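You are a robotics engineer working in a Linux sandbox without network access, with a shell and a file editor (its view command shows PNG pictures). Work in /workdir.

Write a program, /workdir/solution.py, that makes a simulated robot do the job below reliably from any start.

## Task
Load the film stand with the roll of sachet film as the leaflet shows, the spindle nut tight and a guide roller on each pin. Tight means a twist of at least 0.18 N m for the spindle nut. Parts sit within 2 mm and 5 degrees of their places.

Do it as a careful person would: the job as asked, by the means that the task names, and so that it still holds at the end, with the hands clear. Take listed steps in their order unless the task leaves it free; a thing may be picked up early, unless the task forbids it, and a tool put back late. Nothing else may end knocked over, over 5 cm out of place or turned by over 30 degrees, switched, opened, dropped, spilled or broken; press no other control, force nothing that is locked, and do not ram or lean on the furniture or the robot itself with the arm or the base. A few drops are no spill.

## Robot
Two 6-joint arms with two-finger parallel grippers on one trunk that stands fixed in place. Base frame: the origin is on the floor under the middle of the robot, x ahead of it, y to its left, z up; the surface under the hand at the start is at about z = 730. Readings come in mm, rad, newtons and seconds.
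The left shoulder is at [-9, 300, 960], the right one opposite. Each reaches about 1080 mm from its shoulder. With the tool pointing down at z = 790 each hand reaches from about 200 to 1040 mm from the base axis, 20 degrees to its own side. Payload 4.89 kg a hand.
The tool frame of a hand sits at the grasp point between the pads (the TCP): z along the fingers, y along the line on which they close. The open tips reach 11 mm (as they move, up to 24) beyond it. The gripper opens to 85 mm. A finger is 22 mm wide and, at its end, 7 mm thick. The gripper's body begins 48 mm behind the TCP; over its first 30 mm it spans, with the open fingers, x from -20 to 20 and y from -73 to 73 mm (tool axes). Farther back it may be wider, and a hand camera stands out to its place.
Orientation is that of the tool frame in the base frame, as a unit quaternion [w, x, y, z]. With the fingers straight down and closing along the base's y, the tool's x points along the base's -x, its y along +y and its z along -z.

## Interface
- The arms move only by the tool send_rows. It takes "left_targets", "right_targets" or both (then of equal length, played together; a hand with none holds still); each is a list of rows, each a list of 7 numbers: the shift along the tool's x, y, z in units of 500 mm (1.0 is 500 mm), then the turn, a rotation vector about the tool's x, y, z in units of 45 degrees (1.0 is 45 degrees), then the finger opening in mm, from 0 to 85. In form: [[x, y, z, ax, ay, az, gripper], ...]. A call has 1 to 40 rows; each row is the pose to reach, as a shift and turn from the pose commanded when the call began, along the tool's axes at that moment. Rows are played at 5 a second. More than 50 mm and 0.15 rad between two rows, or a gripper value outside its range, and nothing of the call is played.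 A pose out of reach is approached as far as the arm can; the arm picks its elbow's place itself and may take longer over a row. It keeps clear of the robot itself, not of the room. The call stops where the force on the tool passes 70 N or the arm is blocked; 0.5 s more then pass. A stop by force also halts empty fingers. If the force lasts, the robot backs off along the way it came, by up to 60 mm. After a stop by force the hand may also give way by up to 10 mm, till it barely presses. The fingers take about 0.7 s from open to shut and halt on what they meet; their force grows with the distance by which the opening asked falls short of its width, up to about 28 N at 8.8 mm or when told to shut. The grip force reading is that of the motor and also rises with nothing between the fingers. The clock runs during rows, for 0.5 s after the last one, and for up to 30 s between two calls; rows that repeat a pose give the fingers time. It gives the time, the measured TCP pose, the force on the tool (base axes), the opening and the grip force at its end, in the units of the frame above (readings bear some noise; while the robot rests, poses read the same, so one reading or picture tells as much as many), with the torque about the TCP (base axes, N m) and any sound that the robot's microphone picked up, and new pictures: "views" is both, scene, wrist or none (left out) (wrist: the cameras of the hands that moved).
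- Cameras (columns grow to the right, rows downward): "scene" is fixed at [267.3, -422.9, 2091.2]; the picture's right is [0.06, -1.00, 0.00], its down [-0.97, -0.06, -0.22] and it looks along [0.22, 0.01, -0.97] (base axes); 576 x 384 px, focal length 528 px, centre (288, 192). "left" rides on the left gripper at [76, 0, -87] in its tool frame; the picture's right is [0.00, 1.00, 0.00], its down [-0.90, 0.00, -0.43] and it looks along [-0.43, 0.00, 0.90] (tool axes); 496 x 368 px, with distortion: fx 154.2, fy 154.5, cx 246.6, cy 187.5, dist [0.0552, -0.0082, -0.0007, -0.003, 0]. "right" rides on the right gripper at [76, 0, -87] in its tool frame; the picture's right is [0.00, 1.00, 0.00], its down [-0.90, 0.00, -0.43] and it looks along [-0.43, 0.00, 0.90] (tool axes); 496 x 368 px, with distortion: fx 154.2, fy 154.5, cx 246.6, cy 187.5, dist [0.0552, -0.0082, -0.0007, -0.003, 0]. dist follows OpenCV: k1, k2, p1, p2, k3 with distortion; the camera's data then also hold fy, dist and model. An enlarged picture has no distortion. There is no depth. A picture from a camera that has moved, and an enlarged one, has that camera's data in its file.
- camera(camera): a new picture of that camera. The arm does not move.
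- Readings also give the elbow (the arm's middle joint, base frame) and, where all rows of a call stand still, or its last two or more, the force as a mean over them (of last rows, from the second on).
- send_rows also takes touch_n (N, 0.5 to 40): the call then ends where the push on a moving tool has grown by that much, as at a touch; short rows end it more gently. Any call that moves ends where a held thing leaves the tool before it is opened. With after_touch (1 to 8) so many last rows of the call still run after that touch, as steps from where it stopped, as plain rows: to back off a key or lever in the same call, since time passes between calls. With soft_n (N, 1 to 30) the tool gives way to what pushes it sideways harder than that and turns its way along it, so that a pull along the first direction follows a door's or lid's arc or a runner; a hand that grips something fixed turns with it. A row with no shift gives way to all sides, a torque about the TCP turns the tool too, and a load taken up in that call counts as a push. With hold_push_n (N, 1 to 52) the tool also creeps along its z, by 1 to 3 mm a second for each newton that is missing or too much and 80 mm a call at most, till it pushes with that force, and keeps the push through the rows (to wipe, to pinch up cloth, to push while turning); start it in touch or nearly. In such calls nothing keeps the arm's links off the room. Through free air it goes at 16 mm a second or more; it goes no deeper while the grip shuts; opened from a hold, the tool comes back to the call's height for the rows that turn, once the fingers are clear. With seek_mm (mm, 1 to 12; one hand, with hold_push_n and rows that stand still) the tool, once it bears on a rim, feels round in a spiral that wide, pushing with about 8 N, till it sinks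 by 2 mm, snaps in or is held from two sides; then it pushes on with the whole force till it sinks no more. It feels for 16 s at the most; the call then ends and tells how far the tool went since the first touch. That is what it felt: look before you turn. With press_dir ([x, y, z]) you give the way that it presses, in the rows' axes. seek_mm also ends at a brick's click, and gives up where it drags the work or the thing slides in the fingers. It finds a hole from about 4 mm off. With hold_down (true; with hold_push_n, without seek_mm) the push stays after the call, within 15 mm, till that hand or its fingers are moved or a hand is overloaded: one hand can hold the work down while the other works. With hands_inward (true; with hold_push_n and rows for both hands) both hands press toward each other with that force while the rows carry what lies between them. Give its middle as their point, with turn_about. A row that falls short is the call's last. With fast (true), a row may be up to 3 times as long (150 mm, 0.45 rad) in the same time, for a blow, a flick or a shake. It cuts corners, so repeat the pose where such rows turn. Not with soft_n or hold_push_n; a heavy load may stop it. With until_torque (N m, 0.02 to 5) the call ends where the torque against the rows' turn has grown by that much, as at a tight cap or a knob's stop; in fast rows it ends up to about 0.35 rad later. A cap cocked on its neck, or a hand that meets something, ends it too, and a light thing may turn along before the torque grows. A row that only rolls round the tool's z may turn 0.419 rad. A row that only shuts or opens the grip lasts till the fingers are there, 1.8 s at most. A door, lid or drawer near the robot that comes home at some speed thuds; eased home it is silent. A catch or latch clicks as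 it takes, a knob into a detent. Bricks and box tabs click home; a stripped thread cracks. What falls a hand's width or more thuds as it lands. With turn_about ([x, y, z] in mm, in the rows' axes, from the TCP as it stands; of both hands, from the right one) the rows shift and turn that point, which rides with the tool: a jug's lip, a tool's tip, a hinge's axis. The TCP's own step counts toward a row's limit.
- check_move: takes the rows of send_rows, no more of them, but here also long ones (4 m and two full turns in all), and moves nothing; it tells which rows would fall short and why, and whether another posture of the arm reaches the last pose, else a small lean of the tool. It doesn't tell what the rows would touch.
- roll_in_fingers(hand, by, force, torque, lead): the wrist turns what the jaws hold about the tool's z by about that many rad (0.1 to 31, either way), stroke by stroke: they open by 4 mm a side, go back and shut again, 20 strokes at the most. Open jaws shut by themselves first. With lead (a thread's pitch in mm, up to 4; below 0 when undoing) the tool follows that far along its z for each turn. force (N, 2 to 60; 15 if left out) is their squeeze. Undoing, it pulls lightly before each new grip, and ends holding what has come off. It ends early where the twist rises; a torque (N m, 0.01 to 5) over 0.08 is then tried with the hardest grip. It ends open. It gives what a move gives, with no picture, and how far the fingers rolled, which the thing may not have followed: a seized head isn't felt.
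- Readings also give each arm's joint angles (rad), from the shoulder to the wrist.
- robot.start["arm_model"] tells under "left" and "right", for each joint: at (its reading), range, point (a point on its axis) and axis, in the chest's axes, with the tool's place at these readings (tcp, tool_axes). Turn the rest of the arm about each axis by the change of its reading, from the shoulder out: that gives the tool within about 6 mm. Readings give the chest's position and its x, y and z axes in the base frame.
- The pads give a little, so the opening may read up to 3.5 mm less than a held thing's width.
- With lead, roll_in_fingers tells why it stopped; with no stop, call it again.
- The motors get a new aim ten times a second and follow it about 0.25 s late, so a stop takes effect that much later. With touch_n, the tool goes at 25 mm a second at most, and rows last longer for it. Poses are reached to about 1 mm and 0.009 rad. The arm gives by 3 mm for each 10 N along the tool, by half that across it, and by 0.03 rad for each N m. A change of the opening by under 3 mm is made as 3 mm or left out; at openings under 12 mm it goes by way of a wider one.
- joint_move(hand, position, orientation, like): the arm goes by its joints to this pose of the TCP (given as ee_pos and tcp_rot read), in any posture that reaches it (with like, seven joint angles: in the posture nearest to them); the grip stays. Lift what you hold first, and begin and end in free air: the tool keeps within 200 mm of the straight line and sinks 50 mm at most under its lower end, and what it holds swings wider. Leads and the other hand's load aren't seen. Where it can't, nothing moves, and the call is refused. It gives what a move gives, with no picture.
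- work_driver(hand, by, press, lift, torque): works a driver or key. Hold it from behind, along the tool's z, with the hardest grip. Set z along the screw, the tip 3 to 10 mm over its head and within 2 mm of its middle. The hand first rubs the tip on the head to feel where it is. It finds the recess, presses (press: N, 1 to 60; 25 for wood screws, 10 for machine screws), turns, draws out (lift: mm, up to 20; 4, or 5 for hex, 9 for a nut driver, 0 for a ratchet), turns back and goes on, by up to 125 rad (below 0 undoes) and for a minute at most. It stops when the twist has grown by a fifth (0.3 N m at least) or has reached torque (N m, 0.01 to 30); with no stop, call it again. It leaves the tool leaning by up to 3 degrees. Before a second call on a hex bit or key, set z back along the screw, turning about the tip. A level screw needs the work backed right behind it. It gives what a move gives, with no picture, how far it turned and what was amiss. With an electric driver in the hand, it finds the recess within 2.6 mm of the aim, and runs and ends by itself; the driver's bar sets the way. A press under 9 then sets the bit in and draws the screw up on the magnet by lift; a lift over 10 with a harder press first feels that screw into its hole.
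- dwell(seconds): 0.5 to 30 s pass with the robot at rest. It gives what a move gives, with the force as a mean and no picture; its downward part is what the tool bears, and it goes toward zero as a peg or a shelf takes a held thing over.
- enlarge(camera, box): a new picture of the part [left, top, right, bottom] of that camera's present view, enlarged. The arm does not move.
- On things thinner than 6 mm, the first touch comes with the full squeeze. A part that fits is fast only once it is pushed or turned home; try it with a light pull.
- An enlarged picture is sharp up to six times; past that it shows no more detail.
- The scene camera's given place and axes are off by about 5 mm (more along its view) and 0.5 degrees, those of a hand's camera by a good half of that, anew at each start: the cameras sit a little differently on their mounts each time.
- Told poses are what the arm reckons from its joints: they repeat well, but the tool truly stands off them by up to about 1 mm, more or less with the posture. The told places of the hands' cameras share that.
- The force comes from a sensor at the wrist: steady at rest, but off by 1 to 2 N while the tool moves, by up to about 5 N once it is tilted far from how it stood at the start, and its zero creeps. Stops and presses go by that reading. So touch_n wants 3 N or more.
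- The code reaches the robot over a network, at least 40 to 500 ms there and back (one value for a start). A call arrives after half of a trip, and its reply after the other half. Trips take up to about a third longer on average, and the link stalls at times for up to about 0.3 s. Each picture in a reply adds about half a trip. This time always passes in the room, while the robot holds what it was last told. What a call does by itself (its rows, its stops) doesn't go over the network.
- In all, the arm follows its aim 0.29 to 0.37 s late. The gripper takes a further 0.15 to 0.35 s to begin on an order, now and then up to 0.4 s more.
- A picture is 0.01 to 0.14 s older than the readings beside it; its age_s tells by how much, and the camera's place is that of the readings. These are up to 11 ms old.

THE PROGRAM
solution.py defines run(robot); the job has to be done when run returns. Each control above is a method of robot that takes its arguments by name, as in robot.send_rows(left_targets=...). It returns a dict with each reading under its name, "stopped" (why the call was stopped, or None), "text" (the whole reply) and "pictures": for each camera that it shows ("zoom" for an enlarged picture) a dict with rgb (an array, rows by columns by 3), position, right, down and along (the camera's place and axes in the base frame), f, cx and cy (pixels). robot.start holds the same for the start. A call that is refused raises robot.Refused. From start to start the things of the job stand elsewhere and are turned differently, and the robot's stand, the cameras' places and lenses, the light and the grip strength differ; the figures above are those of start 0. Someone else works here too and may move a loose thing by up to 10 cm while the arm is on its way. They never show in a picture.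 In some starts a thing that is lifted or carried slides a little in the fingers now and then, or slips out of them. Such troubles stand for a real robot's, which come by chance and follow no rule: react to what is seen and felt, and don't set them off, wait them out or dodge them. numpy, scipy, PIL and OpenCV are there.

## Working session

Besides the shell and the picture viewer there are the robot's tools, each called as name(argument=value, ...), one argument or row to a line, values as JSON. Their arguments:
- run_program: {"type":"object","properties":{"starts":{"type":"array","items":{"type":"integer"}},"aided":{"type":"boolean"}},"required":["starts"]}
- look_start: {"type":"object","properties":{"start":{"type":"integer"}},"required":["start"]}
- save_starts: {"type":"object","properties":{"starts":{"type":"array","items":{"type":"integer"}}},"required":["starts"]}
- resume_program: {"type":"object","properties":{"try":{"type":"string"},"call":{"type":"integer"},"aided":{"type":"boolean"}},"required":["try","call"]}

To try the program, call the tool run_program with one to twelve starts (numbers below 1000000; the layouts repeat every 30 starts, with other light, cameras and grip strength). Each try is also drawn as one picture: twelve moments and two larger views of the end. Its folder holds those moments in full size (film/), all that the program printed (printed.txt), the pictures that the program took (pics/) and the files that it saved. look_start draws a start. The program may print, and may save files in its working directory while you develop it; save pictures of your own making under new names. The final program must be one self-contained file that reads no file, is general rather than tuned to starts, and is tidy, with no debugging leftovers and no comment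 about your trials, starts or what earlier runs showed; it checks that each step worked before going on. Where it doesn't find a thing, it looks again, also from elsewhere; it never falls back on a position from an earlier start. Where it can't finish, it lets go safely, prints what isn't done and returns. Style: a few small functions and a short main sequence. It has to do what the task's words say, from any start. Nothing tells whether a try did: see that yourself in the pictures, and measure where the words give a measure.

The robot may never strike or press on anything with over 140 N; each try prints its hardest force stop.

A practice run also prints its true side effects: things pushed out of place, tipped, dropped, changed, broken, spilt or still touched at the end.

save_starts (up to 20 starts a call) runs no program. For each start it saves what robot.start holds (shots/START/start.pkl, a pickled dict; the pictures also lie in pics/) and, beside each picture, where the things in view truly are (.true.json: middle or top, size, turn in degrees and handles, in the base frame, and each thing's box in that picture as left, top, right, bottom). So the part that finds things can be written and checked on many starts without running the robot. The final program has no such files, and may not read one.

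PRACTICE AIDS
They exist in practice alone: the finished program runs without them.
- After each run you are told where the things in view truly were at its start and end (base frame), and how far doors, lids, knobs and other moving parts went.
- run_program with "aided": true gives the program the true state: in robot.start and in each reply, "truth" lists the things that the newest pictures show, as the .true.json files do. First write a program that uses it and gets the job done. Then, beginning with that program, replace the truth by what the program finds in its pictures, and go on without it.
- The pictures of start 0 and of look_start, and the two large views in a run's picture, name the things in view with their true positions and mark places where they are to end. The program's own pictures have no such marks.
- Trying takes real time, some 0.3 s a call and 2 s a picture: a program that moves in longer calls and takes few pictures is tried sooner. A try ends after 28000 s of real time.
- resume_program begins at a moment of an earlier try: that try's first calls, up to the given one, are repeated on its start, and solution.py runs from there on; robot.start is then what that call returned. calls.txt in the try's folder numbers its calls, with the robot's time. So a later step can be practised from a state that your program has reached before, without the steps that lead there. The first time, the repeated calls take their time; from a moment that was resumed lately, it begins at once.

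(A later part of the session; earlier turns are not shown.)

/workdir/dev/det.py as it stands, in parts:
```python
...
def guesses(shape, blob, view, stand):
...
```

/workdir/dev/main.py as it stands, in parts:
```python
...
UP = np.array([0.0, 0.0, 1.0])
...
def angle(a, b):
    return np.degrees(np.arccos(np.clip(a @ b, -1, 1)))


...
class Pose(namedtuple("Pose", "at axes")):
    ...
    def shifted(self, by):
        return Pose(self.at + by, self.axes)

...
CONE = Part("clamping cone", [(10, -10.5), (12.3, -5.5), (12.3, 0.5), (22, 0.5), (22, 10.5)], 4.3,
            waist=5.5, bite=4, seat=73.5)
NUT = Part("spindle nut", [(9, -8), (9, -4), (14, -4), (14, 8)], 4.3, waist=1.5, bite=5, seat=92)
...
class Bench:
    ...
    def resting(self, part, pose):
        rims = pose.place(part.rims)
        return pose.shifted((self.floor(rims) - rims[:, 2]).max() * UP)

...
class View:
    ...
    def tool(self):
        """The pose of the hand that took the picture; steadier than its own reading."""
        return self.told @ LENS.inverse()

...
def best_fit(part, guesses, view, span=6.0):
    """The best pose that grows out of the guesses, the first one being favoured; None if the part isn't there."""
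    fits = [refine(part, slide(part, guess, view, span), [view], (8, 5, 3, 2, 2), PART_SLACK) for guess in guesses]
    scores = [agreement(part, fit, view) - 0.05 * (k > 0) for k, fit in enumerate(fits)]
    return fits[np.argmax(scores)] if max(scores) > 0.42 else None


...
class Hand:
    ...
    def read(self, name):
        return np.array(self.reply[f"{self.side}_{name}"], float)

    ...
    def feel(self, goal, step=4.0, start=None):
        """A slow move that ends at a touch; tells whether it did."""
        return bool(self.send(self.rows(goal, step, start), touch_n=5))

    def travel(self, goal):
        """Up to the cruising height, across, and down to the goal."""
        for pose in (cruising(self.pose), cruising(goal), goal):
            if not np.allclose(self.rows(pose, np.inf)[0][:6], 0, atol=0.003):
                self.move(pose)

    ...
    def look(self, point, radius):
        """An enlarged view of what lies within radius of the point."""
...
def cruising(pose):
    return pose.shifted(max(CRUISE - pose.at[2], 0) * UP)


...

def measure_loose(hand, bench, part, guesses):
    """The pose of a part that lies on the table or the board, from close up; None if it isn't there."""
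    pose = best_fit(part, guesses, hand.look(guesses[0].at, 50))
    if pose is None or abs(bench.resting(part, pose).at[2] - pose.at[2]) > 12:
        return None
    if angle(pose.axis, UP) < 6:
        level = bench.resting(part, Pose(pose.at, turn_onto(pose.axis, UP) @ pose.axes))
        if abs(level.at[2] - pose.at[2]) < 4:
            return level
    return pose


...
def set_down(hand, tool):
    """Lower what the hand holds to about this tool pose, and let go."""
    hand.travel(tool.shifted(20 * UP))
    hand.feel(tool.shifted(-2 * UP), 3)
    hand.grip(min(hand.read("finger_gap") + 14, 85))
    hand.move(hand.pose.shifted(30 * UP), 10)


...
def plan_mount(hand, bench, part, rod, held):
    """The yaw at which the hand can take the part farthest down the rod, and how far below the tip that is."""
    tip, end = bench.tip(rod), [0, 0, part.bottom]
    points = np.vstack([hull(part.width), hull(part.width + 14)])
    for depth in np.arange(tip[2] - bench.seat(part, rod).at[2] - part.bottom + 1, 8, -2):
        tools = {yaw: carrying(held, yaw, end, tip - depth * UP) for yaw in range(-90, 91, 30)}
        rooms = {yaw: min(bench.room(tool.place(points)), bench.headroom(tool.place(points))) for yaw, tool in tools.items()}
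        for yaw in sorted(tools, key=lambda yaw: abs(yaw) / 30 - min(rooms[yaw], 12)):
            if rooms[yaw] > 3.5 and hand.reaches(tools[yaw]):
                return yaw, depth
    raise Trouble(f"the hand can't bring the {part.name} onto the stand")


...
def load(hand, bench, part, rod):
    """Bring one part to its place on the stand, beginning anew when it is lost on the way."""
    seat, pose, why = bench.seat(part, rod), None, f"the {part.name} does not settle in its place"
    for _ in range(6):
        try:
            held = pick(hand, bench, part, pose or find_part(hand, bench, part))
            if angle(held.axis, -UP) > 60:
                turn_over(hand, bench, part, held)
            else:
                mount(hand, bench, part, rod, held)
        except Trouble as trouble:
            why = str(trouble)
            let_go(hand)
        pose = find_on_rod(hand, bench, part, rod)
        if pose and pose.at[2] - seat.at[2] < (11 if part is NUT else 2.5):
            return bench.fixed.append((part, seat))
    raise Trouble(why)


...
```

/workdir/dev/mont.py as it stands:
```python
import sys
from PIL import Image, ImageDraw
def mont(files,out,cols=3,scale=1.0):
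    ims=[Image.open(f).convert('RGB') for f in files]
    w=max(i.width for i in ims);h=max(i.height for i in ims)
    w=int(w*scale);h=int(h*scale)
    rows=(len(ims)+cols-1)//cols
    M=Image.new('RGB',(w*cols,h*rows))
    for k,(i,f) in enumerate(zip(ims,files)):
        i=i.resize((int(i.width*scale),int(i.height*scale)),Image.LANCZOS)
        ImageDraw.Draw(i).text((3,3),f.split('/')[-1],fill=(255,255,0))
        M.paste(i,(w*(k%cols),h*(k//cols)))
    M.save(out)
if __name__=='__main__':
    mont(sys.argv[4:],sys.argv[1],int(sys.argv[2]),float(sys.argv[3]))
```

```bash
cd /workdir; head -12 runs/017_start68/log.txt | cut -c1-200; grep -A8 "on rod brake ring None" runs/017_start68/log.txt | cut -c1-200; echo; awk '/on rod guide roller/{f=1} f' runs/017_start63/log.txt | cut -c1-190; cat > dev/sum.py <<'E'
import sys,re,glob
for d in sorted(glob.glob('runs/%s_*'%sys.argv[1]),key=lambda d:int(d.split('start')[1])):
    L=open(d+'/log.txt').read().split('\n');out=[];part=None;plans=0;ch=[]
    for l in L:
        if '] grasp ' in l: part=l.split('] grasp ')[1].split()[1]
        if 'picked' in l: plans=0;ch=[]
        if 'mount plan' in l and 'TROUBLE' not in l: plans+=1
        if ' held ' in l and 'change' in l: ch.append(max(abs(float(x)) for x in l.split('change [')[1].strip(']').split()))
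        if 'TROUBLE' in l and 'in load' not in l: out.append('T(%s@%s)'%(l.split(': ',1)[1][:60],l[1:6].strip()))
        if 'sound' in l or 'heard' in l or ('!' in l and 'stopped' in l and 'stopped in row' not in l): out.append('S(%s)'%l[-110:])
        if 'on rod' in l and ch:
            m=re.search(r'\[([^\[\]]*)\] tilt',l)
            out.append('%s%s%s z%s'%(part,'' if plans==2 else ' x%d'%(plans-1),' slid%.0f'%max(ch) if max(ch)>2 else '',m.group(1).split()[2] if m else None));ch=[]
        if 'rolled' in l and 'None' not in l: out.append('tight' if 'torque asked' in l else 'ROLL:'+l[15:120])
        if 'END' in l: out.append(l[1:6].strip()+'s')
    print(d.split('start')[1],'|',', '.join(out))
E
python3 dev/sum.py 017
```

```text
[   24]       ! [ 635.2 -375.1  879.6] F [ 0.  -0.1  0.5] ['stopped in row 8 (right hand): the force..']
[   27] stand [ 634.8 -375.1  753.3] yaw 0.04 fix [-1.6 -2.   1.9]
[   30]    survey#1 nut 1.01 [ 493 -606  747] t0; roll 0.99 [ 535 -360  770] t0; roller 0.96 [ 742 -161  770] t0; hub 0.92 [ 587 -179  769] t90; ring 0.89 [ 458 -396  743] t0; nut 0.83 [ 831 -474  737
[   34]    survey#2 nut 1.00 [ 493 -606  747] t0; roll 0.97 [ 537 -360  770] t0; ring 0.95 [ 457 -396  743] t0; hub 0.92 [ 601 -149  750] t0
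[   34]    fit#3 brake ring [ 456.9 -396.   740.3] tilt 23.0 agr 0.95 d [-0. -0. -3.]
[   34] grasp brake ring [ 456.9 -396.   740.3] tilt 23.0 tool z [0.39, 0.0, -0.92] y [-0.0, 1.0, 0.0] open 52.0 room 43.4 head 0.8
[   39]    fit#4 brake ring None 
[   39] TROUBLE in pick : the brake ring is no longer where it was seen
[   44]    fit#5 brake ring None 
[   44]    fit#6 brake ring None 
[   44]    fit#7 brake ring None 
[   44]    fit#8 brake ring None 
[   44] on rod brake ring None
[   50]    survey#11 nut 1.00 [ 494 -606  747] t0; roll 0.97 [ 537 -360  770] t0; hub 0.93 [ 601 -149  750] t0; ring 0.93 [ 378 -336  733] t0
[   53]    survey#12 nut 0.99 [ 494 -606  747] t0; roll 0.94 [ 538 -363  770] t0; ring 0.93 [ 378 -336  733] t0; nut 0.80 [565 -21 753] t90; nut 0.51 [475 -83 754] t65
[   53]    fit#13 brake ring [ 377.7 -335.6  733.1] tilt 1.4 agr 0.90 d [-0.2  0.1 -0.2]
[   53] grasp brake ring [ 377.7 -335.6  733.3] tilt 0.0 tool z [0.0, 0.0, -1.0] y [-0.0, 1.0, 0.0] open 52.0 room 87.8 head 1.5
[   57]    fit#14 brake ring [ 376.9 -335.7  733.7] tilt 0.3 agr 0.93 d [-0.8 -0.1  0.4]
[   65] picked gap 35.6 force 25.7
[   65]    mount plan (0, np.float64(68.99999999999989))
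[   70]    fit#15 brake ring [ 633.4 -375.1  885.4] tilt 0.9 agr 0.74 d [-0.7  0.1  0.6]

[  539] on rod guide roller [-0.5  0.2  1.4] tilt 0.2
[  546]    survey#47 roller 0.94 [ 418 -244  739] t90; nut 0.69 [477 -89 753] t65
[  546]    fit#48 guide roller [ 417.5 -244.   738.2] tilt 87.1 agr 0.92 d [-0.5 -0.2 -0.7]
[  546] grasp guide roller [ 417.5 -244.   738.2] tilt 87.1 tool z [-0.67, -0.03, -0.74] y [-0.02, 1.0, -0.02] open 36.0 room 61.7 head 1.3
[  553]    fit#49 guide roller [ 414.5 -244.6  739. ] tilt 88.2 agr 0.69 d [-3.  -0.6  0.7]
[  562] picked gap 19.5 force 29.8
[  562]    mount plan (60, np.float64(55.0))
[  570]    fit#50 guide roller [ 656.8 -480.4  864.6] tilt 2.9 agr 0.76 d [0.2 0.1 1.5]
[  570]    held [ 5.9 -0.1 29.9] axis [-0.741, -0.012, -0.671] change [-1.2 -0.1 -0.9]
[  572]    fit#51 guide roller [ 656.4 -481.8  842.1] tilt 0.4 agr 0.81 d [-0.1 -0.2  0. ]
[  572]    held [ 6.  -0.1 29.7] axis [-0.738, -0.01, -0.675] change [ 0.1  0.  -0.2]
[  572]    mount plan (60, np.float64(55.0))
[  580]       ! [ 647.9 -496.7  814.8] F [ 0.9  2.3 -3.2] ['stopped in row 12 (right hand): the forc..']
[  590]    fit#52 guide roller [ 656.5 -481.8  784.9] tilt 0.4 agr 0.92 d [0.  0.1 1. ]
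[  590] on rod guide roller [0.  0.1 1. ] tilt 0.4
[  596] END cpu 17
63 | ring z0.4, hub z0.6, roll z0.8, cone z-0., nut z8.5, tight, roller z1.4, roller z1., 596s
68 | T(the brake ring is no longer where it was seen@39), ring z0.2, hub slid3 z0.3, roll z0.7, cone z0.1, nut z8.4, tight, roller z1.6, roller z1., 521s
71 | ring z0.6, hub z0.5, roll z0.8, cone z0.1, nut z8.3, tight, roller z1.8, roller z1.8, 525s
74 | ring z0.5, hub z0.4, roll z0.7, cone z2.6, T(the clamping cone is no longer where it was seen@196), T(the clamping cone is no longer where it was seen@205), T(the clamping cone is no longer where it was seen@213), T(the clamping cone is no longer where it was seen@221), T(the clamping cone is no longer where it was seen@229), 235s
82 | ring z0.2, hub z0.1, roll z0.8, cone slid3 z-0.4, nut z8.4, tight, roller z1.7, roller slid2 z1.2, 507s
85 | ring slid2 z0.2, hub z0.4, roll z0.3, cone z0.1, nut z8.2, tight, roller z1.2, roller z1.2, 508s
```

```bash
cd /workdir; cat > dev/ed.py <<'E'
class Ed:
    def __init__(s,p='/workdir/dev/main.py'): s.p=p;s.s=open(p).read()
    def __call__(s,a,b):
        assert s.s.count(a)==1,(s.s.count(a),a)
        s.s=s.s.replace(a,b);open(s.p,'w').write(s.s)
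E
python3 - <<'E'
import sys;sys.path.insert(0,'dev');from ed import Ed
rep=Ed()
rep('waist=5.5, bite=4, seat=73.5','waist=6, bite=3, seat=73.5')
rep('''def measure_loose(hand, bench, part, guesses):
    """The pose of a part that lies on the table or the board, from close up; None if it isn't there."""
    pose = best_fit(part, guesses, hand.look(guesses[0].at, 50))
    if pose is None or abs(bench.resting(part, pose).at[2] - pose.at[2]) > 12:
        return None
    if angle(pose.axis, UP) < 6:
''','''def measure_loose(hand, bench, part, guesses):
    """The pose of a loose part, from close up; None if it isn't there."""
    pose = best_fit(part, guesses, hand.look(guesses[0].at, 50))
    if pose is None or np.linalg.norm(pose.at - guesses[0].at) > 25:
        return None
    if angle(pose.axis, UP) < 6:
''')
rep("if rooms[yaw] > 3.5 and","if rooms[yaw] > 1.8 and")
rep('''    hand.travel(tool.shifted(20 * UP))
    hand.feel(tool.shifted(-2 * UP), 3)
''','''    hand.travel(cruising(tool))
    hand.feel(tool.shifted(-2 * UP), 5)
''')
rep("(11 if part is NUT else 2.5)","(11 if part is NUT else 3)")
E
cat dev/main.py dev/wrap.py > solution.py
```

```text
(no output)
```

run_program(
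  starts=[104,91,92,94,95,96,97,99,100,102,103,108],
)

```text
start 104: the program ran to its end; ended at 707 s after 479 calls; force stops 0; side effects: none; picture: runs/018_start104/film.png
truly, at the start (base frame, mm): cork brake ring middle [583.0, -70.0, 744.0], turned 5.0 degrees; flanged hub middle [632.0, 15.0, 750.0], turned -101.0 degrees; film roll middle [590.0, -668.0, 771.0], turned 1.0 degrees; clamping cone middle [452.0, -327.0, 740.0], turned 127.0 degrees; guide roller middle [746.0, -236.0, 771.0], turned -118.0 degrees; guide roller middle [471.0, -43.0, 771.0], turned -17.0 degrees; spindle nut middle [710.0, -539.0, 748.0], turned -104.0 degrees; film stand base middle [635.0, -360.0, 798.0], turned -90.0 degrees; film stand work board middle [625.0, -360.0, 741.0], turned -90.0 degrees
truly, at the end (base frame, mm): cork brake ring middle [635.0, -325.0, 758.0], turned 7.0 degrees; flanged hub middle [636.0, -325.0, 772.0], turned -102.0 degrees; film roll middle [636.0, -325.0, 797.0], turned 1.0 degrees; clamping cone middle [635.0, -325.0, 827.0], turned 172.0 degrees; guide roller middle [746.0, -236.0, 771.0], turned -118.0 degrees; guide roller middle [609.0, -400.0, 785.0], turned 12.0 degrees; spindle nut middle [635.0, -325.0, 846.0], turned -118.0 degrees; film stand base middle [635.0, -360.0, 798.0], turned -90.0 degrees; film stand work board middle [625.0, -360.0, 741.0], turned -90.0 degrees; film stand leaflet middle [904.0, -452.0, 863.0], turned -90.0 degrees; kitchen scale tare button middle [564.0, 445.0, 779.0], slid to -0.0 (shut 0.0, open 2.0); kitchen scale middle [650.0, 500.0, 769.0], turned -90.0 degrees
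truly, parts that move: kitchen scale tare button slides from 0 (shut) to 2 (open) mm: -0 at the start, -0 to -0 on the way, -0 at the end
Not done: guide roller (the guide roller was not found).

start 91: the program ran to its end; ended at 509 s after 290 calls; force stops 0; side effects: none; picture: runs/018_start91/film.png
truly, at the start (base frame, mm): cork brake ring middle [523.0, -33.0, 744.0], turned 45.0 degrees; flanged hub middle [697.0, -61.0, 750.0], turned 45.0 degrees; film roll middle [790.0, -477.0, 771.0], turned -155.0 degrees; clamping cone middle [538.0, -415.0, 750.0], turned -24.0 degrees; guide roller middle [809.0, -372.0, 771.0], turned 120.0 degrees; guide roller middle [557.0, -202.0, 771.0], turned -6.0 degrees; spindle nut middle [696.0, -758.0, 748.0], turned -136.0 degrees; film stand base middle [685.0, -410.0, 798.0], turned -90.0 degrees; film stand work board middle [675.0, -410.0, 741.0], turned -90.0 degrees
truly, at the end (base frame, mm): cork brake ring middle [685.0, -375.0, 758.0], turned 59.0 degrees; flanged hub middle [685.0, -375.0, 772.0], turned 45.0 degrees; film roll middle [685.0, -376.0, 797.0], turned -155.0 degrees; clamping cone middle [685.0, -375.0, 827.0], turned -25.0 degrees; guide roller middle [659.0, -450.0, 785.0], turned 150.0 degrees; guide roller middle [707.0, -482.0, 785.0], turned -6.0 degrees; spindle nut middle [685.0, -375.0, 846.0], turned -154.0 degrees; film stand base middle [685.0, -410.0, 798.0], turned -90.0 degrees; film stand work board middle [675.0, -410.0, 741.0], turned -90.0 degrees; kitchen scale tare button middle [614.0, 395.0, 779.0], slid to -0.0 (shut 0.0, open 2.0)
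truly, parts that move: kitchen scale tare button slides from 0 (shut) to 2 (open) mm: -0 at the start, -0 to -0 on the way, -0 at the end
The film stand is loaded.

start 92: the program ran to its end; ended at 589 s after 280 calls; force stops 0; side effects: none; picture: runs/018_start92/film.png
truly, at the start (base frame, mm): cork brake ring middle [536.0, -36.0, 744.0], turned -136.0 degrees; flanged hub middle [660.0, -198.0, 750.0], turned -135.0 degrees; film roll middle [522.0, -438.0, 771.0], turned 14.0 degrees; clamping cone middle [737.0, -511.0, 750.0], turned 169.0 degrees; guide roller middle [639.0, -128.0, 771.0], turned -138.0 degrees; guide roller middle [502.0, -148.0, 771.0], turned -104.0 degrees; spindle nut middle [544.0, -372.0, 748.0], turned -15.0 degrees; film stand base middle [635.0, -460.0, 798.0], turned -90.0 degrees; film stand work board middle [625.0, -460.0, 741.0], turned -90.0 degrees; film stand leaflet middle [903.0, -500.0, 863.0], turned -90.0 degrees
truly, at the end (base frame, mm): cork brake ring middle [635.0, -425.0, 758.0], turned -136.0 degrees; flanged hub middle [635.0, -425.0, 772.0], turned -101.0 degrees; film roll middle [635.0, -425.0, 797.0], turned 14.0 degrees; clamping cone middle [635.0, -425.0, 827.0], turned 169.0 degrees; guide roller middle [657.0, -532.0, 785.0], turned -139.0 degrees; guide roller middle [609.0, -500.0, 785.0], turned -74.0 degrees; spindle nut middle [635.0, -425.0, 846.0], turned -32.0 degrees; film stand base middle [635.0, -460.0, 798.0], turned -90.0 degrees; film stand work board middle [625.0, -460.0, 741.0], turned -90.0 degrees; kitchen scale tare button middle [564.0, 345.0, 779.0], slid to -0.0 (shut 0.0, open 2.0); kitchen scale middle [650.0, 400.0, 769.0], turned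 -90.0 degrees
truly, parts that move: kitchen scale tare button slides from 0 (shut) to 2 (open) mm: -0 at the start, -0 to -0 on the way, -0 at the end
The film stand is loaded.

start 94: the program ran to its end; ended at 522 s after 284 calls; force stops 0; side effects: none; picture: runs/018_start94/film.png
truly, at the start (base frame, mm): cork brake ring middle [572.0, -37.0, 744.0], turned -53.0 degrees; flanged hub middle [611.0, -206.0, 750.0], turned 50.0 degrees; film roll middle [527.0, -457.0, 771.0], turned -22.0 degrees; clamping cone middle [561.0, -785.0, 750.0], turned 142.0 degrees; guide roller middle [756.0, -491.0, 771.0], turned -153.0 degrees; guide roller middle [537.0, -172.0, 771.0], turned 119.0 degrees; spindle nut middle [677.0, -791.0, 748.0], turned 142.0 degrees; film stand base middle [635.0, -460.0, 798.0], turned -90.0 degrees; film stand work board middle [625.0, -460.0, 741.0], turned -90.0 degrees
truly, at the end (base frame, mm): cork brake ring middle [635.0, -425.0, 758.0], turned -58.0 degrees; flanged hub middle [635.0, -425.0, 772.0], turned 52.0 degrees; film roll middle [636.0, -425.0, 797.0], turned -22.0 degrees; clamping cone middle [635.0, -425.0, 827.0], turned 142.0 degrees; guide roller middle [657.0, -532.0, 785.0], turned -153.0 degrees; guide roller middle [609.0, -500.0, 785.0], turned 149.0 degrees; spindle nut middle [635.0, -425.0, 846.0], turned 129.0 degrees; film stand base middle [635.0, -460.0, 798.0], turned -90.0 degrees; film stand work board middle [625.0, -460.0, 741.0], turned -90.0 degrees; kitchen scale tare button middle [564.0, 345.0, 779.0], slid to -0.0 (shut 0.0, open 2.0); kitchen scale middle [650.0, 400.0, 769.0], turned -90.0 degrees
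truly, parts that move: kitchen scale tare button slides from 0 (shut) to 2 (open) mm: -0 at the start, -0 to -0 on the way, -0 at the end
The film stand is loaded.

start 95: the program ran to its end; ended at 675 s after 345 calls; force stops 0; side effects: none; picture: runs/018_start95/film.png
truly, at the start (base frame, mm): cork brake ring middle [528.0, -121.0, 744.0], turned 90.0 degrees; flanged hub middle [709.0, -97.0, 750.0], turned 28.0 degrees; film roll middle [672.0, -577.0, 771.0], turned -147.0 degrees; clamping cone middle [717.0, -715.0, 750.0], turned -59.0 degrees; guide roller middle [790.0, -245.0, 771.0], turned -158.0 degrees; guide roller middle [561.0, -179.0, 771.0], turned -20.0 degrees; spindle nut middle [578.0, -618.0, 748.0], turned 47.0 degrees; film stand base middle [685.0, -410.0, 798.0], turned -90.0 degrees; film stand work board middle [675.0, -410.0, 741.0], turned -90.0 degrees
truly, at the end (base frame, mm): cork brake ring middle [685.0, -375.0, 758.0], turned 98.0 degrees; flanged hub middle [686.0, -375.0, 772.0], turned 32.0 degrees; film roll middle [686.0, -375.0, 797.0], turned -135.0 degrees; clamping cone middle [685.0, -375.0, 827.0], turned -59.0 degrees; guide roller middle [707.0, -482.0, 785.0], turned -158.0 degrees; guide roller middle [659.0, -450.0, 785.0], turned 10.0 degrees; spindle nut middle [685.0, -375.0, 846.0], turned 32.0 degrees; film stand base middle [685.0, -410.0, 798.0], turned -90.0 degrees; film stand work board middle [675.0, -410.0, 741.0], turned -90.0 degrees; kitchen scale tare button middle [614.0, 395.0, 779.0], slid to -0.0 (shut 0.0, open 2.0)
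truly, parts that move: kitchen scale tare button slides from 0 (shut) to 2 (open) mm: -0 at the start, -0 to -0 on the way, -0 at the end
The film stand is loaded.

start 96: the program ran to its end; ended at 575 s after 278 calls; force stops 0; side effects: none; picture: runs/018_start96/film.png
truly, at the start (base frame, mm): cork brake ring middle [581.0, -30.0, 744.0], turned -45.0 degrees; flanged hub middle [782.0, -42.0, 750.0], turned 159.0 degrees; film roll middle [582.0, -374.0, 771.0], turned 75.0 degrees; clamping cone middle [716.0, -739.0, 750.0], turned -17.0 degrees; guide roller middle [756.0, -207.0, 771.0], turned 78.0 degrees; guide roller middle [641.0, -12.0, 771.0], turned -136.0 degrees; spindle nut middle [751.0, -673.0, 748.0], turned -143.0 degrees; film stand base middle [735.0, -410.0, 798.0], turned -90.0 degrees; film stand work board middle [725.0, -410.0, 741.0], turned -90.0 degrees
truly, at the end (base frame, mm): cork brake ring middle [735.0, -375.0, 758.0], turned -44.0 degrees; flanged hub middle [735.0, -375.0, 772.0], turned 159.0 degrees; film roll middle [736.0, -375.0, 797.0], turned 75.0 degrees; clamping cone middle [735.0, -375.0, 827.0], turned -17.0 degrees; guide roller middle [757.0, -482.0, 785.0], turned 77.0 degrees; guide roller middle [709.0, -450.0, 785.0], turned -107.0 degrees; spindle nut middle [735.0, -375.0, 846.0], turned -167.0 degrees; film stand base middle [735.0, -410.0, 798.0], turned -90.0 degrees; film stand work board middle [725.0, -410.0, 741.0], turned -90.0 degrees; kitchen scale tare button middle [664.0, 395.0, 779.0], slid to -0.0 (shut 0.0, open 2.0)
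truly, parts that move: kitchen scale tare button slides from 0 (shut) to 2 (open) mm: -0 at the start, -0 to -0 on the way, -0 at the end
The film stand is loaded.

start 97: the program ran to its end; ended at 515 s after 281 calls; force stops 0; side effects: none; picture: runs/018_start97/film.png
truly, at the start (base frame, mm): cork brake ring middle [543.0, 57.0, 744.0], turned 7.0 degrees; flanged hub middle [746.0, -275.0, 750.0], turned 114.0 degrees; film roll middle [554.0, -572.0, 771.0], turned -3.0 degrees; clamping cone middle [480.0, -550.0, 750.0], turned 75.0 degrees; guide roller middle [753.0, -98.0, 771.0], turned -90.0 degrees; guide roller middle [505.0, -252.0, 771.0], turned 99.0 degrees; spindle nut middle [707.0, -637.0, 748.0], turned -58.0 degrees; film stand base middle [635.0, -360.0, 798.0], turned -90.0 degrees; film stand work board middle [625.0, -360.0, 741.0], turned -90.0 degrees; film stand leaflet middle [900.0, -366.0, 863.0], turned -90.0 degrees
truly, at the end (base frame, mm): cork brake ring middle [635.0, -325.0, 758.0], turned 14.0 degrees; flanged hub middle [635.0, -325.0, 772.0], turned 116.0 degrees; film roll middle [636.0, -325.0, 797.0], turned -3.0 degrees; clamping cone middle [635.0, -325.0, 827.0], turned 75.0 degrees; guide roller middle [657.0, -432.0, 785.0], turned -91.0 degrees; guide roller middle [609.0, -400.0, 785.0], turned 129.0 degrees; spindle nut middle [635.0, -325.0, 846.0], turned -77.0 degrees; film stand base middle [635.0, -360.0, 798.0], turned -90.0 degrees; film stand work board middle [625.0, -360.0, 741.0], turned -90.0 degrees; kitchen scale tare button middle [564.0, 445.0, 779.0], slid to -0.0 (shut 0.0, open 2.0); kitchen scale middle [650.0, 500.0, 769.0], turned -90.0 degrees
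truly, parts that move: kitchen scale tare button slides from 0 (shut) to 2 (open) mm: -0 at the start, -0 to -0 on the way, -0 at the end
The film stand is loaded.

start 99: the program ran to its end; ended at 561 s after 309 calls; force stops 0; side effects: none; picture: runs/018_start99/film.png
truly, at the start (base frame, mm): cork brake ring middle [543.0, -257.0, 744.0], turned 111.0 degrees; flanged hub middle [753.0, -362.0, 750.0], turned 1.0 degrees; film roll middle [532.0, -499.0, 771.0], turned -101.0 degrees; clamping cone middle [641.0, -647.0, 750.0], turned 100.0 degrees; guide roller middle [657.0, -36.0, 771.0], turned 39.0 degrees; guide roller middle [432.0, -223.0, 740.0], turned -91.0 degrees; spindle nut middle [523.0, -658.0, 748.0], turned 178.0 degrees; film stand base middle [635.0, -410.0, 798.0], turned -90.0 degrees; film stand work board middle [625.0, -410.0, 741.0], turned -90.0 degrees
truly, at the end (base frame, mm): cork brake ring middle [635.0, -375.0, 758.0], turned 111.0 degrees; flanged hub middle [635.0, -375.0, 772.0], turned 9.0 degrees; film roll middle [635.0, -375.0, 797.0], turned -101.0 degrees; clamping cone middle [635.0, -376.0, 827.0], turned 100.0 degrees; guide roller middle [609.0, -450.0, 785.0], turned 64.0 degrees; guide roller middle [657.0, -482.0, 785.0], turned -33.0 degrees; spindle nut middle [635.0, -375.0, 846.0], turned 159.0 degrees; film stand base middle [635.0, -410.0, 798.0], turned -90.0 degrees; film stand work board middle [625.0, -410.0, 741.0], turned -90.0 degrees; kitchen scale tare button middle [564.0, 395.0, 779.0], slid to -0.0 (shut 0.0, open 2.0); kitchen scale middle [650.0, 450.0, 769.0], turned -90.0 degrees
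truly, parts that move: kitchen scale tare button slides from 0 (shut) to 2 (open) mm: -0 at the start, -0 to -0 on the way, -0 at the end
The film stand is loaded.

start 100: the program ran to its end; ended at 537 s after 293 calls; force stops 0; side effects: none; picture: runs/018_start100/film.png
truly, at the start (base frame, mm): cork brake ring middle [475.0, -373.0, 744.0], turned 18.0 degrees; flanged hub middle [608.0, -53.0, 750.0], turned 170.0 degrees; film roll middle [651.0, -594.0, 771.0], turned -109.0 degrees; clamping cone middle [505.0, -643.0, 750.0], turned 85.0 degrees; guide roller middle [696.0, -256.0, 771.0], turned -112.0 degrees; guide roller middle [477.0, -273.0, 771.0], turned 74.0 degrees; spindle nut middle [582.0, -620.0, 748.0], turned -38.0 degrees; film stand base middle [635.0, -410.0, 798.0], turned -90.0 degrees; film stand work board middle [625.0, -410.0, 741.0], turned -90.0 degrees
truly, at the end (base frame, mm): cork brake ring middle [635.0, -375.0, 758.0], turned 15.0 degrees; flanged hub middle [635.0, -374.0, 772.0], turned 168.0 degrees; film roll middle [636.0, -375.0, 797.0], turned -108.0 degrees; clamping cone middle [635.0, -375.0, 827.0], turned 84.0 degrees; guide roller middle [657.0, -481.0, 785.0], turned -112.0 degrees; guide roller middle [609.0, -450.0, 785.0], turned 104.0 degrees; spindle nut middle [635.0, -375.0, 846.0], turned -54.0 degrees; film stand base middle [635.0, -410.0, 798.0], turned -90.0 degrees; film stand work board middle [625.0, -410.0, 741.0], turned -90.0 degrees; kitchen scale tare button middle [564.0, 395.0, 779.0], slid to -0.0 (shut 0.0, open 2.0); kitchen scale middle [650.0, 450.0, 769.0], turned -90.0 degrees
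truly, parts that move: kitchen scale tare button slides from 0 (shut) to 2 (open) mm: -0 at the start, -0 to -0 on the way, -0 at the end
The film stand is loaded.

start 102: the program ran to its end; ended at 586 s after 365 calls; force stops 0; side effects: none; picture: runs/018_start102/film.png
truly, at the start (base frame, mm): cork brake ring middle [562.0, 3.0, 744.0], turned -41.0 degrees; flanged hub middle [674.0, -264.0, 750.0], turned -110.0 degrees; film roll middle [802.0, -647.0, 771.0], turned -160.0 degrees; clamping cone middle [592.0, -665.0, 750.0], turned -125.0 degrees; guide roller middle [769.0, -405.0, 771.0], turned 147.0 degrees; guide roller middle [532.0, -276.0, 771.0], turned 172.0 degrees; spindle nut middle [583.0, -317.0, 748.0], turned 75.0 degrees; film stand base middle [685.0, -410.0, 798.0], turned -90.0 degrees; film stand work board middle [675.0, -410.0, 741.0], turned -90.0 degrees
truly, at the end (base frame, mm): cork brake ring middle [685.0, -376.0, 758.0], turned -36.0 degrees; flanged hub middle [685.0, -375.0, 772.0], turned -109.0 degrees; film roll middle [686.0, -376.0, 797.0], turned -160.0 degrees; clamping cone middle [685.0, -376.0, 827.0], turned -140.0 degrees; guide roller middle [659.0, -450.0, 785.0], turned 176.0 degrees; guide roller middle [707.0, -482.0, 785.0], turned 172.0 degrees; spindle nut middle [685.0, -375.0, 846.0], turned 57.0 degrees; film stand base middle [685.0, -410.0, 798.0], turned -90.0 degrees; film stand work board middle [675.0, -410.0, 741.0], turned -90.0 degrees; kitchen scale tare button middle [614.0, 395.0, 779.0], slid to -0.0 (shut 0.0, open 2.0)
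truly, parts that move: kitchen scale tare button slides from 0 (shut) to 2 (open) mm: -0 at the start, -0 to -0 on the way, -0 at the end
The film stand is loaded.

start 103: the program ran to its end; ended at 511 s after 273 calls; force stops 0; side effects: none; picture: runs/018_start103/film.png
truly, at the start (base frame, mm): cork brake ring middle [488.0, -144.0, 744.0], turned 73.0 degrees; flanged hub middle [673.0, -163.0, 750.0], turned -51.0 degrees; film roll middle [655.0, -645.0, 771.0], turned 103.0 degrees; clamping cone middle [517.0, -648.0, 750.0], turned -115.0 degrees; guide roller middle [737.0, -430.0, 771.0], turned -39.0 degrees; guide roller middle [491.0, -27.0, 771.0], turned 32.0 degrees; spindle nut middle [741.0, -526.0, 748.0], turned -145.0 degrees; film stand base middle [635.0, -410.0, 798.0], turned -90.0 degrees; film stand work board middle [625.0, -410.0, 741.0], turned -90.0 degrees
truly, at the end (base frame, mm): cork brake ring middle [635.0, -374.0, 758.0], turned 76.0 degrees; flanged hub middle [635.0, -375.0, 772.0], turned -54.0 degrees; film roll middle [636.0, -375.0, 797.0], turned 103.0 degrees; clamping cone middle [635.0, -375.0, 827.0], turned -115.0 degrees; guide roller middle [657.0, -482.0, 785.0], turned -38.0 degrees; guide roller middle [609.0, -450.0, 785.0], turned 63.0 degrees; spindle nut middle [635.0, -375.0, 846.0], turned -163.0 degrees; film stand base middle [635.0, -410.0, 798.0], turned -90.0 degrees; film stand work board middle [625.0, -410.0, 741.0], turned -90.0 degrees; kitchen scale tare button middle [564.0, 395.0, 779.0], slid to -0.0 (shut 0.0, open 2.0); kitchen scale middle [650.0, 450.0, 769.0], turned -90.0 degrees
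truly, parts that move: kitchen scale tare button slides from 0 (shut) to 2 (open) mm: -0 at the start, -0 to -0 on the way, -0 at the end
The film stand is loaded.

start 108: the program ran to its end; ended at 204 s after 167 calls; force stops 0; side effects: none; picture: runs/018_start108/film.png
truly, at the start (base frame, mm): cork brake ring middle [460.0, -460.0, 742.0], turned 75.0 degrees; flanged hub middle [722.0, -112.0, 750.0], turned 162.0 degrees; film roll middle [544.0, -735.0, 771.0], turned 33.0 degrees; clamping cone middle [543.0, -390.0, 750.0], turned -72.0 degrees; guide roller middle [761.0, -181.0, 771.0], turned 14.0 degrees; guide roller middle [490.0, -7.0, 771.0], turned 144.0 degrees; spindle nut middle [599.0, -550.0, 748.0], turned -50.0 degrees; film stand base middle [635.0, -410.0, 798.0], turned -90.0 degrees; film stand work board middle [625.0, -410.0, 741.0], turned -90.0 degrees
truly, at the end (base frame, mm): cork brake ring middle [460.0, -460.0, 742.0], turned 75.0 degrees; flanged hub middle [722.0, -112.0, 750.0], turned 162.0 degrees; film roll middle [544.0, -735.0, 771.0], turned 33.0 degrees; clamping cone middle [543.0, -390.0, 750.0], turned -72.0 degrees; guide roller middle [761.0, -181.0, 771.0], turned 14.0 degrees; guide roller middle [490.0, -7.0, 771.0], turned 144.0 degrees; spindle nut middle [599.0, -550.0, 748.0], turned -50.0 degrees; film stand base middle [635.0, -410.0, 798.0], turned -90.0 degrees; film stand work board middle [625.0, -410.0, 741.0], turned -90.0 degrees; film stand leaflet middle [897.0, -410.0, 863.0], turned -90.0 degrees; kitchen scale tare button middle [564.0, 395.0, 779.0], slid to -0.0 (shut 0.0, open 2.0); kitchen scale middle [650.0, 450.0, 769.0], turned -90.0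 degrees
truly, parts that move: kitchen scale tare button slides from 0 (shut) to 2 (open) mm: -0 at the start, -0 to -0 on the way, -0 at the end
Not done: brake ring, flanged hub, film roll, clamping cone, spindle nut, guide roller, guide roller (the fingers did not close on the brake ring as they should).
```

```bash
cd /workdir; python3 dev/sum.py 018 | cut -c1-420; echo; head -22 runs/018_start108/log.txt | cut -c1-170; echo; awk '/on rod guide roller/{f=1} f' runs/018_start104/log.txt | cut -c1-170 | head -14
```

```text
91 | ring z0.2, hub z0.2, roll z0.8, cone z-0.1, nut z8.6, tight, roller z1.9, roller z1.5, 508s
92 | ring z0.7, hub z0.6, roll z0.6, cone z0.5, nut z8.4, tight, roller z1.6, roller z1.2, 589s
94 | ring z0.4, hub z0.5, roll z1.2, cone z-0.1, nut z8.5, tight, roller z2.4, roller z1.8, 522s
95 | ring z0.4, hub z0.6, T(a move was stopped: stopped in row 5 (right hand): the held @162), T(the film roll has slipped@203), T(the film roll has slipped@203), roll x0 zNone, roll z0.9, cone z-0.3, nut z8.5, tight, roller z2., roller z1.9, 674s
96 | ring z0.2, hub z0.5, roll z0.7, cone z0.2, nut z8.4, tight, roller z1.2, roller z1.3, 575s
97 | ring z0.5, hub z0.4, roll z1., cone z-0.3, nut x2 z8.6, tight, roller z2.1, roller z1.6, 515s
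99 | T(the brake ring is no longer where it was seen@44), ring z0.1, hub z0.4, roll z0.7, cone z-0.1, nut z8.2, tight, roller z1.5, roller z1.5, 561s
100 | ring z0.2, hub z0.5, roll z0.8, cone z0., nut z8.3, tight, roller z1.4, roller z1., 537s
102 | T(the fingers did not close on the brake ring as they should@54), ring z1.1, hub z0.8, roll z1.4, cone z0.3, nut x2 z8.5, tight, roller z3., roller z2.6, roller slid2 z2., 586s
103 | ring z0.7, hub z0.8, roll z1., cone z0.4, nut z8.5, tight, roller z1.6, roller z1.3, 511s
104 | ring z1., hub z0.8, roll z1.2, cone z0.2, nut x2 z8.5, tight, roller z2.2, T(the guide roller was not found@507), T(the guide roller was not found@550), T(the guide roller was not found@591), T(the guide roller was not found@628), T(the guide roller was not found@665), T(the guide roller was not found@700), 707s
108 | T(the fingers did not close on the brake ring as they should@56), T(the fingers did not close on the brake ring as they should@84), T(the fingers did not close on the brake ring as they should@112), T(the fingers did not close on the brake ring as they should@138), T(the fingers did not close on the brake ring as they should@166), T(the fingers did not close on the brake ring as they should@193), 203s

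[   30]       ! [ 635.4 -375.3  880.3] F [ 0.4 -0.1  0.9] ['stopped in row 8 (right hand): the force..']
[   34] stand [ 635.1 -375.4  754. ] yaw -0.09 fix [-0.2 -1.1  3.6]
[   39]    survey#1 cone 1.05 [ 544 -390  750] t0; nut 1.01 [ 599 -551  748] t0; hub 0.90 [ 724 -112  750] t0; ring 0.88 [ 461 -460  744] t0; nut 0.57 [ 754 -185  754] t9
[   44]    survey#2 cone 1.04 [ 544 -390  750] t0; nut 0.98 [ 599 -551  748] t0; ring 0.95 [ 460 -460  744] t0; roll 0.82 [ 534 -710  780] t42
[   44]    fit#3 brake ring [ 460.2 -460.4  742. ] tilt 26.9 agr 0.90 d [-0.2 -0.1 -2. ]
[   44] grasp brake ring [ 460.2 -460.4  742. ] tilt 26.9 tool z [0.45, 0.0, -0.89] y [-0.0, 1.0, 0.0] open 52.0 room 61.2 head 0.9
[   50]       ! [ 430.  -461.   845.5] F [ 1.1 -0.5  1.8] ["right hand out of reach, approached as far as the arm can: row 3 (row 3: the arm would meet the robot's body; 
[   50]    fit#4 brake ring [ 460.4 -460.6  741.7] tilt 28.2 agr 0.80 d [ 0.3 -0.2 -0.2]
[   51]       ! [ 429.9 -460.9  845.7] F [ 0.8 -0.3  1.9] ["right hand out of reach, approached as far as the arm can: row 1 (row 1: the arm would meet the robot's body; 
[   52]       ! [ 429.9 -460.9  845.7] F [ 0.9 -0.2  1.9] ["right hand out of reach, approached as far as the arm can: row 1 (row 1: the arm would meet the robot's body; 
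[   56] TROUBLE in pick : the fingers did not close on the brake ring as they should
[   62]    fit#5 brake ring None 
[   62]    fit#6 brake ring None 
[   62]    fit#7 brake ring None 
[   62]    fit#8 brake ring None 
[   62]    fit#9 brake ring None 
[   62]    fit#10 brake ring None 
[   62] on rod brake ring None
[   71]    survey#11 cone 1.03 [ 544 -390  750] t0; nut 0.98 [ 599 -550  748] t0; ring 0.95 [ 460 -461  744] t0; roll 0.81 [ 534 -710  780] t42
[   71]    fit#12 brake ring [ 459.9 -460.4  742.1] tilt 27.1 agr 0.90 d [-0.5  0.1 -1.9]
[   71] grasp brake ring [ 459.9 -460.4  742.1] tilt 27.1 tool z [0.46, -0.0, -0.89] y [0.0, 1.0, -0.0] open 52.0 room 61.1 head 1.1
[   77]       ! [ 429.3 -459.3  851.5] F [-0.1 -0.2  1.4] ["right hand out of reach, approached as far as the arm can: row 3 (row 3: the arm would meet the robot's body; 

[  470] on rod guide roller [-0.5 -0.3  2.2] tilt 0.4
[  475]    survey#50 nut 0.73 [ 750 -236  753] t90
[  478]    survey#51 
[  484]    survey#52 
[  487]    survey#53 
[  491]    survey#54 
[  495]    survey#55 
[  499]    survey#56 roll 0.68 [739 461 756] t90
[  507]    survey#57 
[  507] TROUBLE in find_part : the guide roller was not found
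[  513]    fit#58 guide roller None 
[  513]    fit#59 guide roller None 
[  513]    fit#60 guide roller None 
[  513] on rod guide roller None
```

```bash
cd /workdir; grep -m1 "out of reach" runs/018_start108/log.txt | cut -c60-330; grep -l "out of reach" runs/01[678]*/log.txt; echo; awk '/on rod flanged/{f=1} f' runs/018_start95/log.txt | cut -c1-250 | head -32;echo; head -14 runs/018_start102/log.txt | cut -c1-170; r=runs/018_start104; python3 dev/mont.py dev/m.png 3 1 $r/ov_05{0,1,2}_*  runs/018_start102/ov_00{2,3,4}*
```

```text
"right hand out of reach, approached as far as the arm can: row 3 (row 3: the arm would meet the robot's body; short by 9.0 mm and 0.0 rad)"]
runs/018_start108/log.txt

[  140] on rod flanged hub [0.3 0.3 0.6] tilt 0.3
[  145]    survey#15 cone 1.02 [ 718 -715  750] t0; roll 1.01 [ 673 -577  770] t0; nut 0.88 [ 580 -623  753] t90
[  145]    fit#16 film roll [ 672.  -577.2  771.4] tilt 0.2 agr 0.86 d [-1.4 -0.3  0.9]
[  145] grasp film roll [ 672.  -577.2  770.5] tilt 0.0 tool z [-0.0, -0.0, -1.0] y [-0.0, 1.0, -0.0] open 70.0 room 28.5 head 34.0
[  151]    fit#17 film roll [ 671.6 -577.3  771.5] tilt 0.1 agr 0.80 d [-0.4 -0.1  1. ]
[  160] picked gap 54.0 force 38.8
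[  160]    mount plan (0, np.float64(91.0))
[  162]       ! [ 671.5 -577.3  945. ] F [-0.1 -0.3 -0.1] ['stopped in row 5 (right hand): the held thing left the tool; the commanded pose is now the measured one']
[  162] TROUBLE in mount : a move was stopped: stopped in row 5 (right hand): the held thing left the tool; the commanded pose is now the measured one
[  167]    fit#18 film roll None 
[  167]    fit#19 film roll None 
[  167]    fit#20 film roll None 
[  167]    fit#21 film roll None 
[  167]    fit#22 film roll None 
[  167] on rod film roll None
[  176]    survey#23 nut 1.02 [ 580 -618  748] t0; roll 1.00 [ 673 -579  770] t0; nut 0.90 [ 562 -181  754] t90
[  180]    survey#24 cone 1.03 [ 718 -715  750] t0; roll 1.01 [ 672 -577  770] t0; nut 0.88 [ 581 -623  753] t90
[  180]    fit#25 film roll [ 670.5 -577.7  771.7] tilt 0.2 agr 0.88 d [-1.4 -0.3  1.2]
[  180] grasp film roll [ 670.5 -577.7  770.5] tilt 0.0 tool z [0.0, 0.0, -1.0] y [0.0, 1.0, 0.0] open 70.0 room 29.6 head 34.0
[  186]    fit#26 film roll [ 669.8 -577.7  771.7] tilt 0.2 agr 0.77 d [-0.7 -0.1  1.2]
[  195] picked gap 52.8 force 37.8
[  195]    mount plan (0, np.float64(91.0))
[  201]    fit#27 film roll [ 685.4 -375.6  912.9] tilt 0.4 agr 0.65 d [-0.2 -0.   0.5]
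[  201]    held [ 0.2 -0.  23.5] axis [-0.002, -0.0, -1.0] change [ 0.2 -0.  -0.5]
[  203]    fit#28 film roll None 
[  203]    fit#29 film roll None 
[  203] TROUBLE in measure_held : the film roll has slipped
[  203] TROUBLE in mount : the film roll has slipped
[  215]       ! [ 670.7 -577.3  800.2] F [-0.1  0.1 -1.2] ['stopped in row 32 (right hand): the forc..']
[  225]    fit#30 film roll None 
[  225]    fit#31 film roll None 
[  225]    fit#32 film roll None 

[   26]       ! [ 684.4 -375.2  879.6] F [0.1 0.4 0.8] ['stopped in row 9 (right hand): the force..']
[   29] stand [ 684.9 -375.6  753.3] yaw -0.22 fix [-1.8  0.8 -4.7]
[   33]    survey#1 roller 0.98 [ 771 -406  770] t0; roller 0.92 [ 532 -275  770] t0; hub 0.92 [ 675 -264  750] t0; cone 0.80 [ 599 -653  759] t65; nut 0.64 [ 877 -447  7
[   38]    survey#2 nut 0.99 [ 583 -318  747] t0; roller 0.98 [ 532 -277  770] t0; ring 0.96 [563   3 743] t0; hub 0.92 [ 675 -265  750] t0; roller 0.90 [ 767 -405  761] 
[   42]    survey#3 ring 0.95 [563   2 743] t0; hub 0.91 [ 675 -267  750] t0
[   42]    fit#4 brake ring [561.9   2.5 747. ] tilt 4.4 agr 0.78 d [-1.2  0.   3.7]
[   42] grasp brake ring [561.9   2.5 743.3] tilt 0.0 tool z [-0.0, -0.0, -1.0] y [-0.0, 1.0, -0.0] open 52.0 room 45.2 head 1.5
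[   47]    fit#5 brake ring [562.1   2.8 744.1] tilt 1.0 agr 0.83 d [0.2 0.3 0.8]
[   54] TROUBLE in pick : the fingers did not close on the brake ring as they should
[   62]    fit#6 brake ring None 
[   62]    fit#7 brake ring None 
[   62]    fit#8 brake ring None 
[   62]    fit#9 brake ring None 
[   62]    fit#10 brake ring None 
```

View /workdir/dev/m.png

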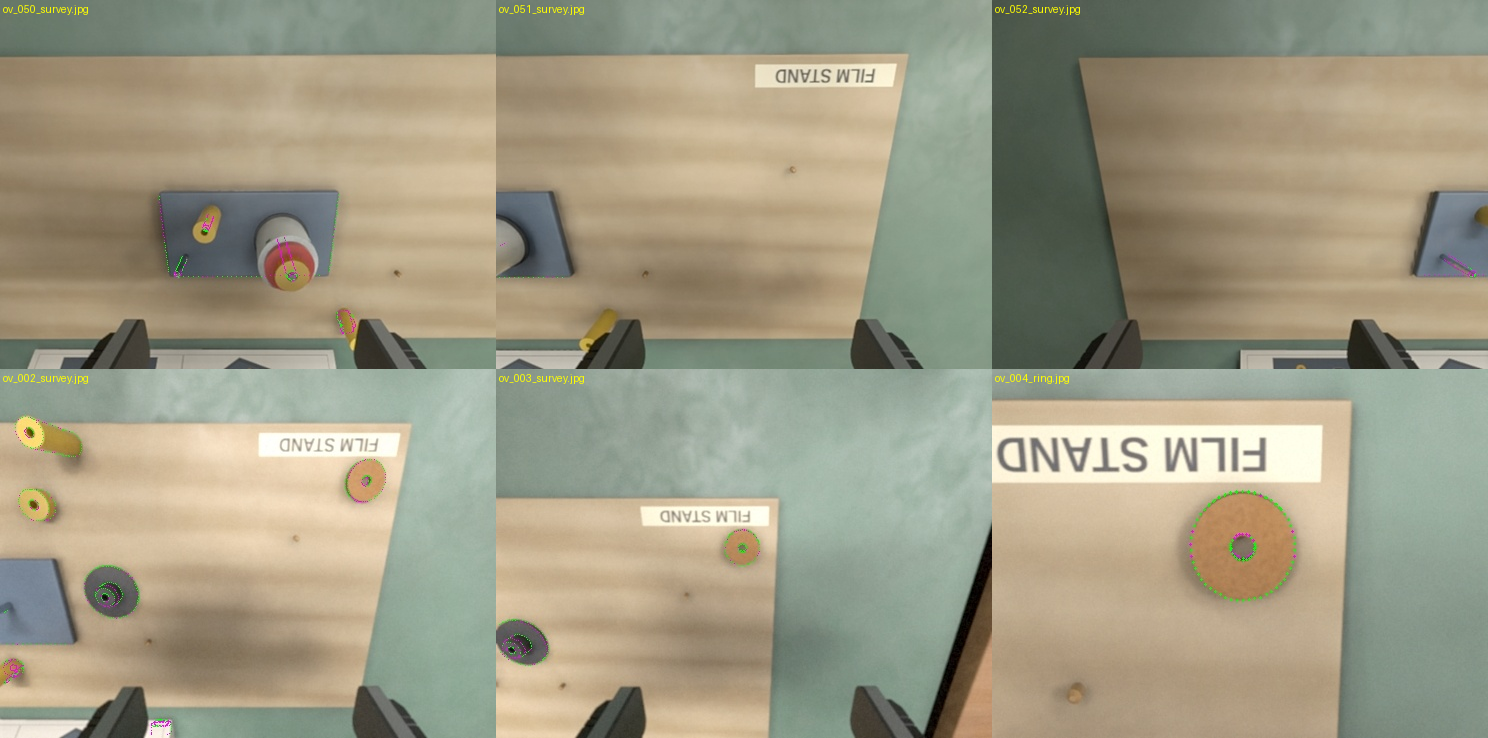

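```bash
cd /workdir; sed -n 15,24p runs/018_start102/log.txt | cut -c1-170; grep -n -B3 -A3 -E " 5[0-9]\.[0-9] s" runs/018_start102/calls.txt | head -0; head -5 runs/018_start108/calls.txt | cut -c1-200; grep -n "check_move" runs/018_start108/calls.txt | head -5| cut -c1-300;  r=runs/018_start95; python3 dev/mont.py dev/m.png 3 1 $r/ov_02{6,7,8}_*  runs/018_start102/ov_005* $(ls runs/018_start102/ov_*survey* | sed -n 4p)  $(ls $r/ov_*_roll.jpg | tail -n 2 | head -1)
```

```text
[   62]    fit#11 brake ring None 
[   62] on rod brake ring None
[   68]    survey#12 ring 0.94 [588 -70 743] t0; hub 0.88 [ 675 -266  750] t0
[   71]    survey#13 nut 0.98 [ 583 -317  747] t0; ring 0.96 [588 -69 743] t0; roller 0.95 [ 532 -276  770] t0; hub 0.89 [ 675 -265  750] t0
[   71]    fit#14 brake ring [587.1 -69.6 747.4] tilt 4.5 agr 0.71 d [-1.1 -0.3  4.1]
[   71] grasp brake ring [587.1 -69.6 747.4] tilt 4.5 tool z [0.08, 0.01, -1.0] y [-0.0, 1.0, 0.01] open 52.0 room 21.5 head 4.7
[   76]    fit#15 brake ring [587.5 -69.6 743.6] tilt 1.1 agr 0.76 d [ 0.4 -0.  -3.8]
[   76] grasp brake ring [587.5 -69.6 743.3] tilt 0.0 tool z [0.0, 0.0, -1.0] y [0.0, 1.0, 0.0] open 52.0 room 21.3 head 1.5
[   81]    fit#16 brake ring [587.  -69.7 743.9] tilt 0.9 agr 0.73 d [-0.5 -0.   0.6]
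[   88] picked gap 35.6 force 28.9
1 0.2 s camera
2 0.7 s camera
3 4.1 s send_rows
4 4.4 s camera
5 4.9 s check_move
5:5 4.9 s check_move
25:25 34.9 s check_move
30:30 40.8 s check_move
35:35 46.3 s check_move
52:52 65.9 s check_move
```

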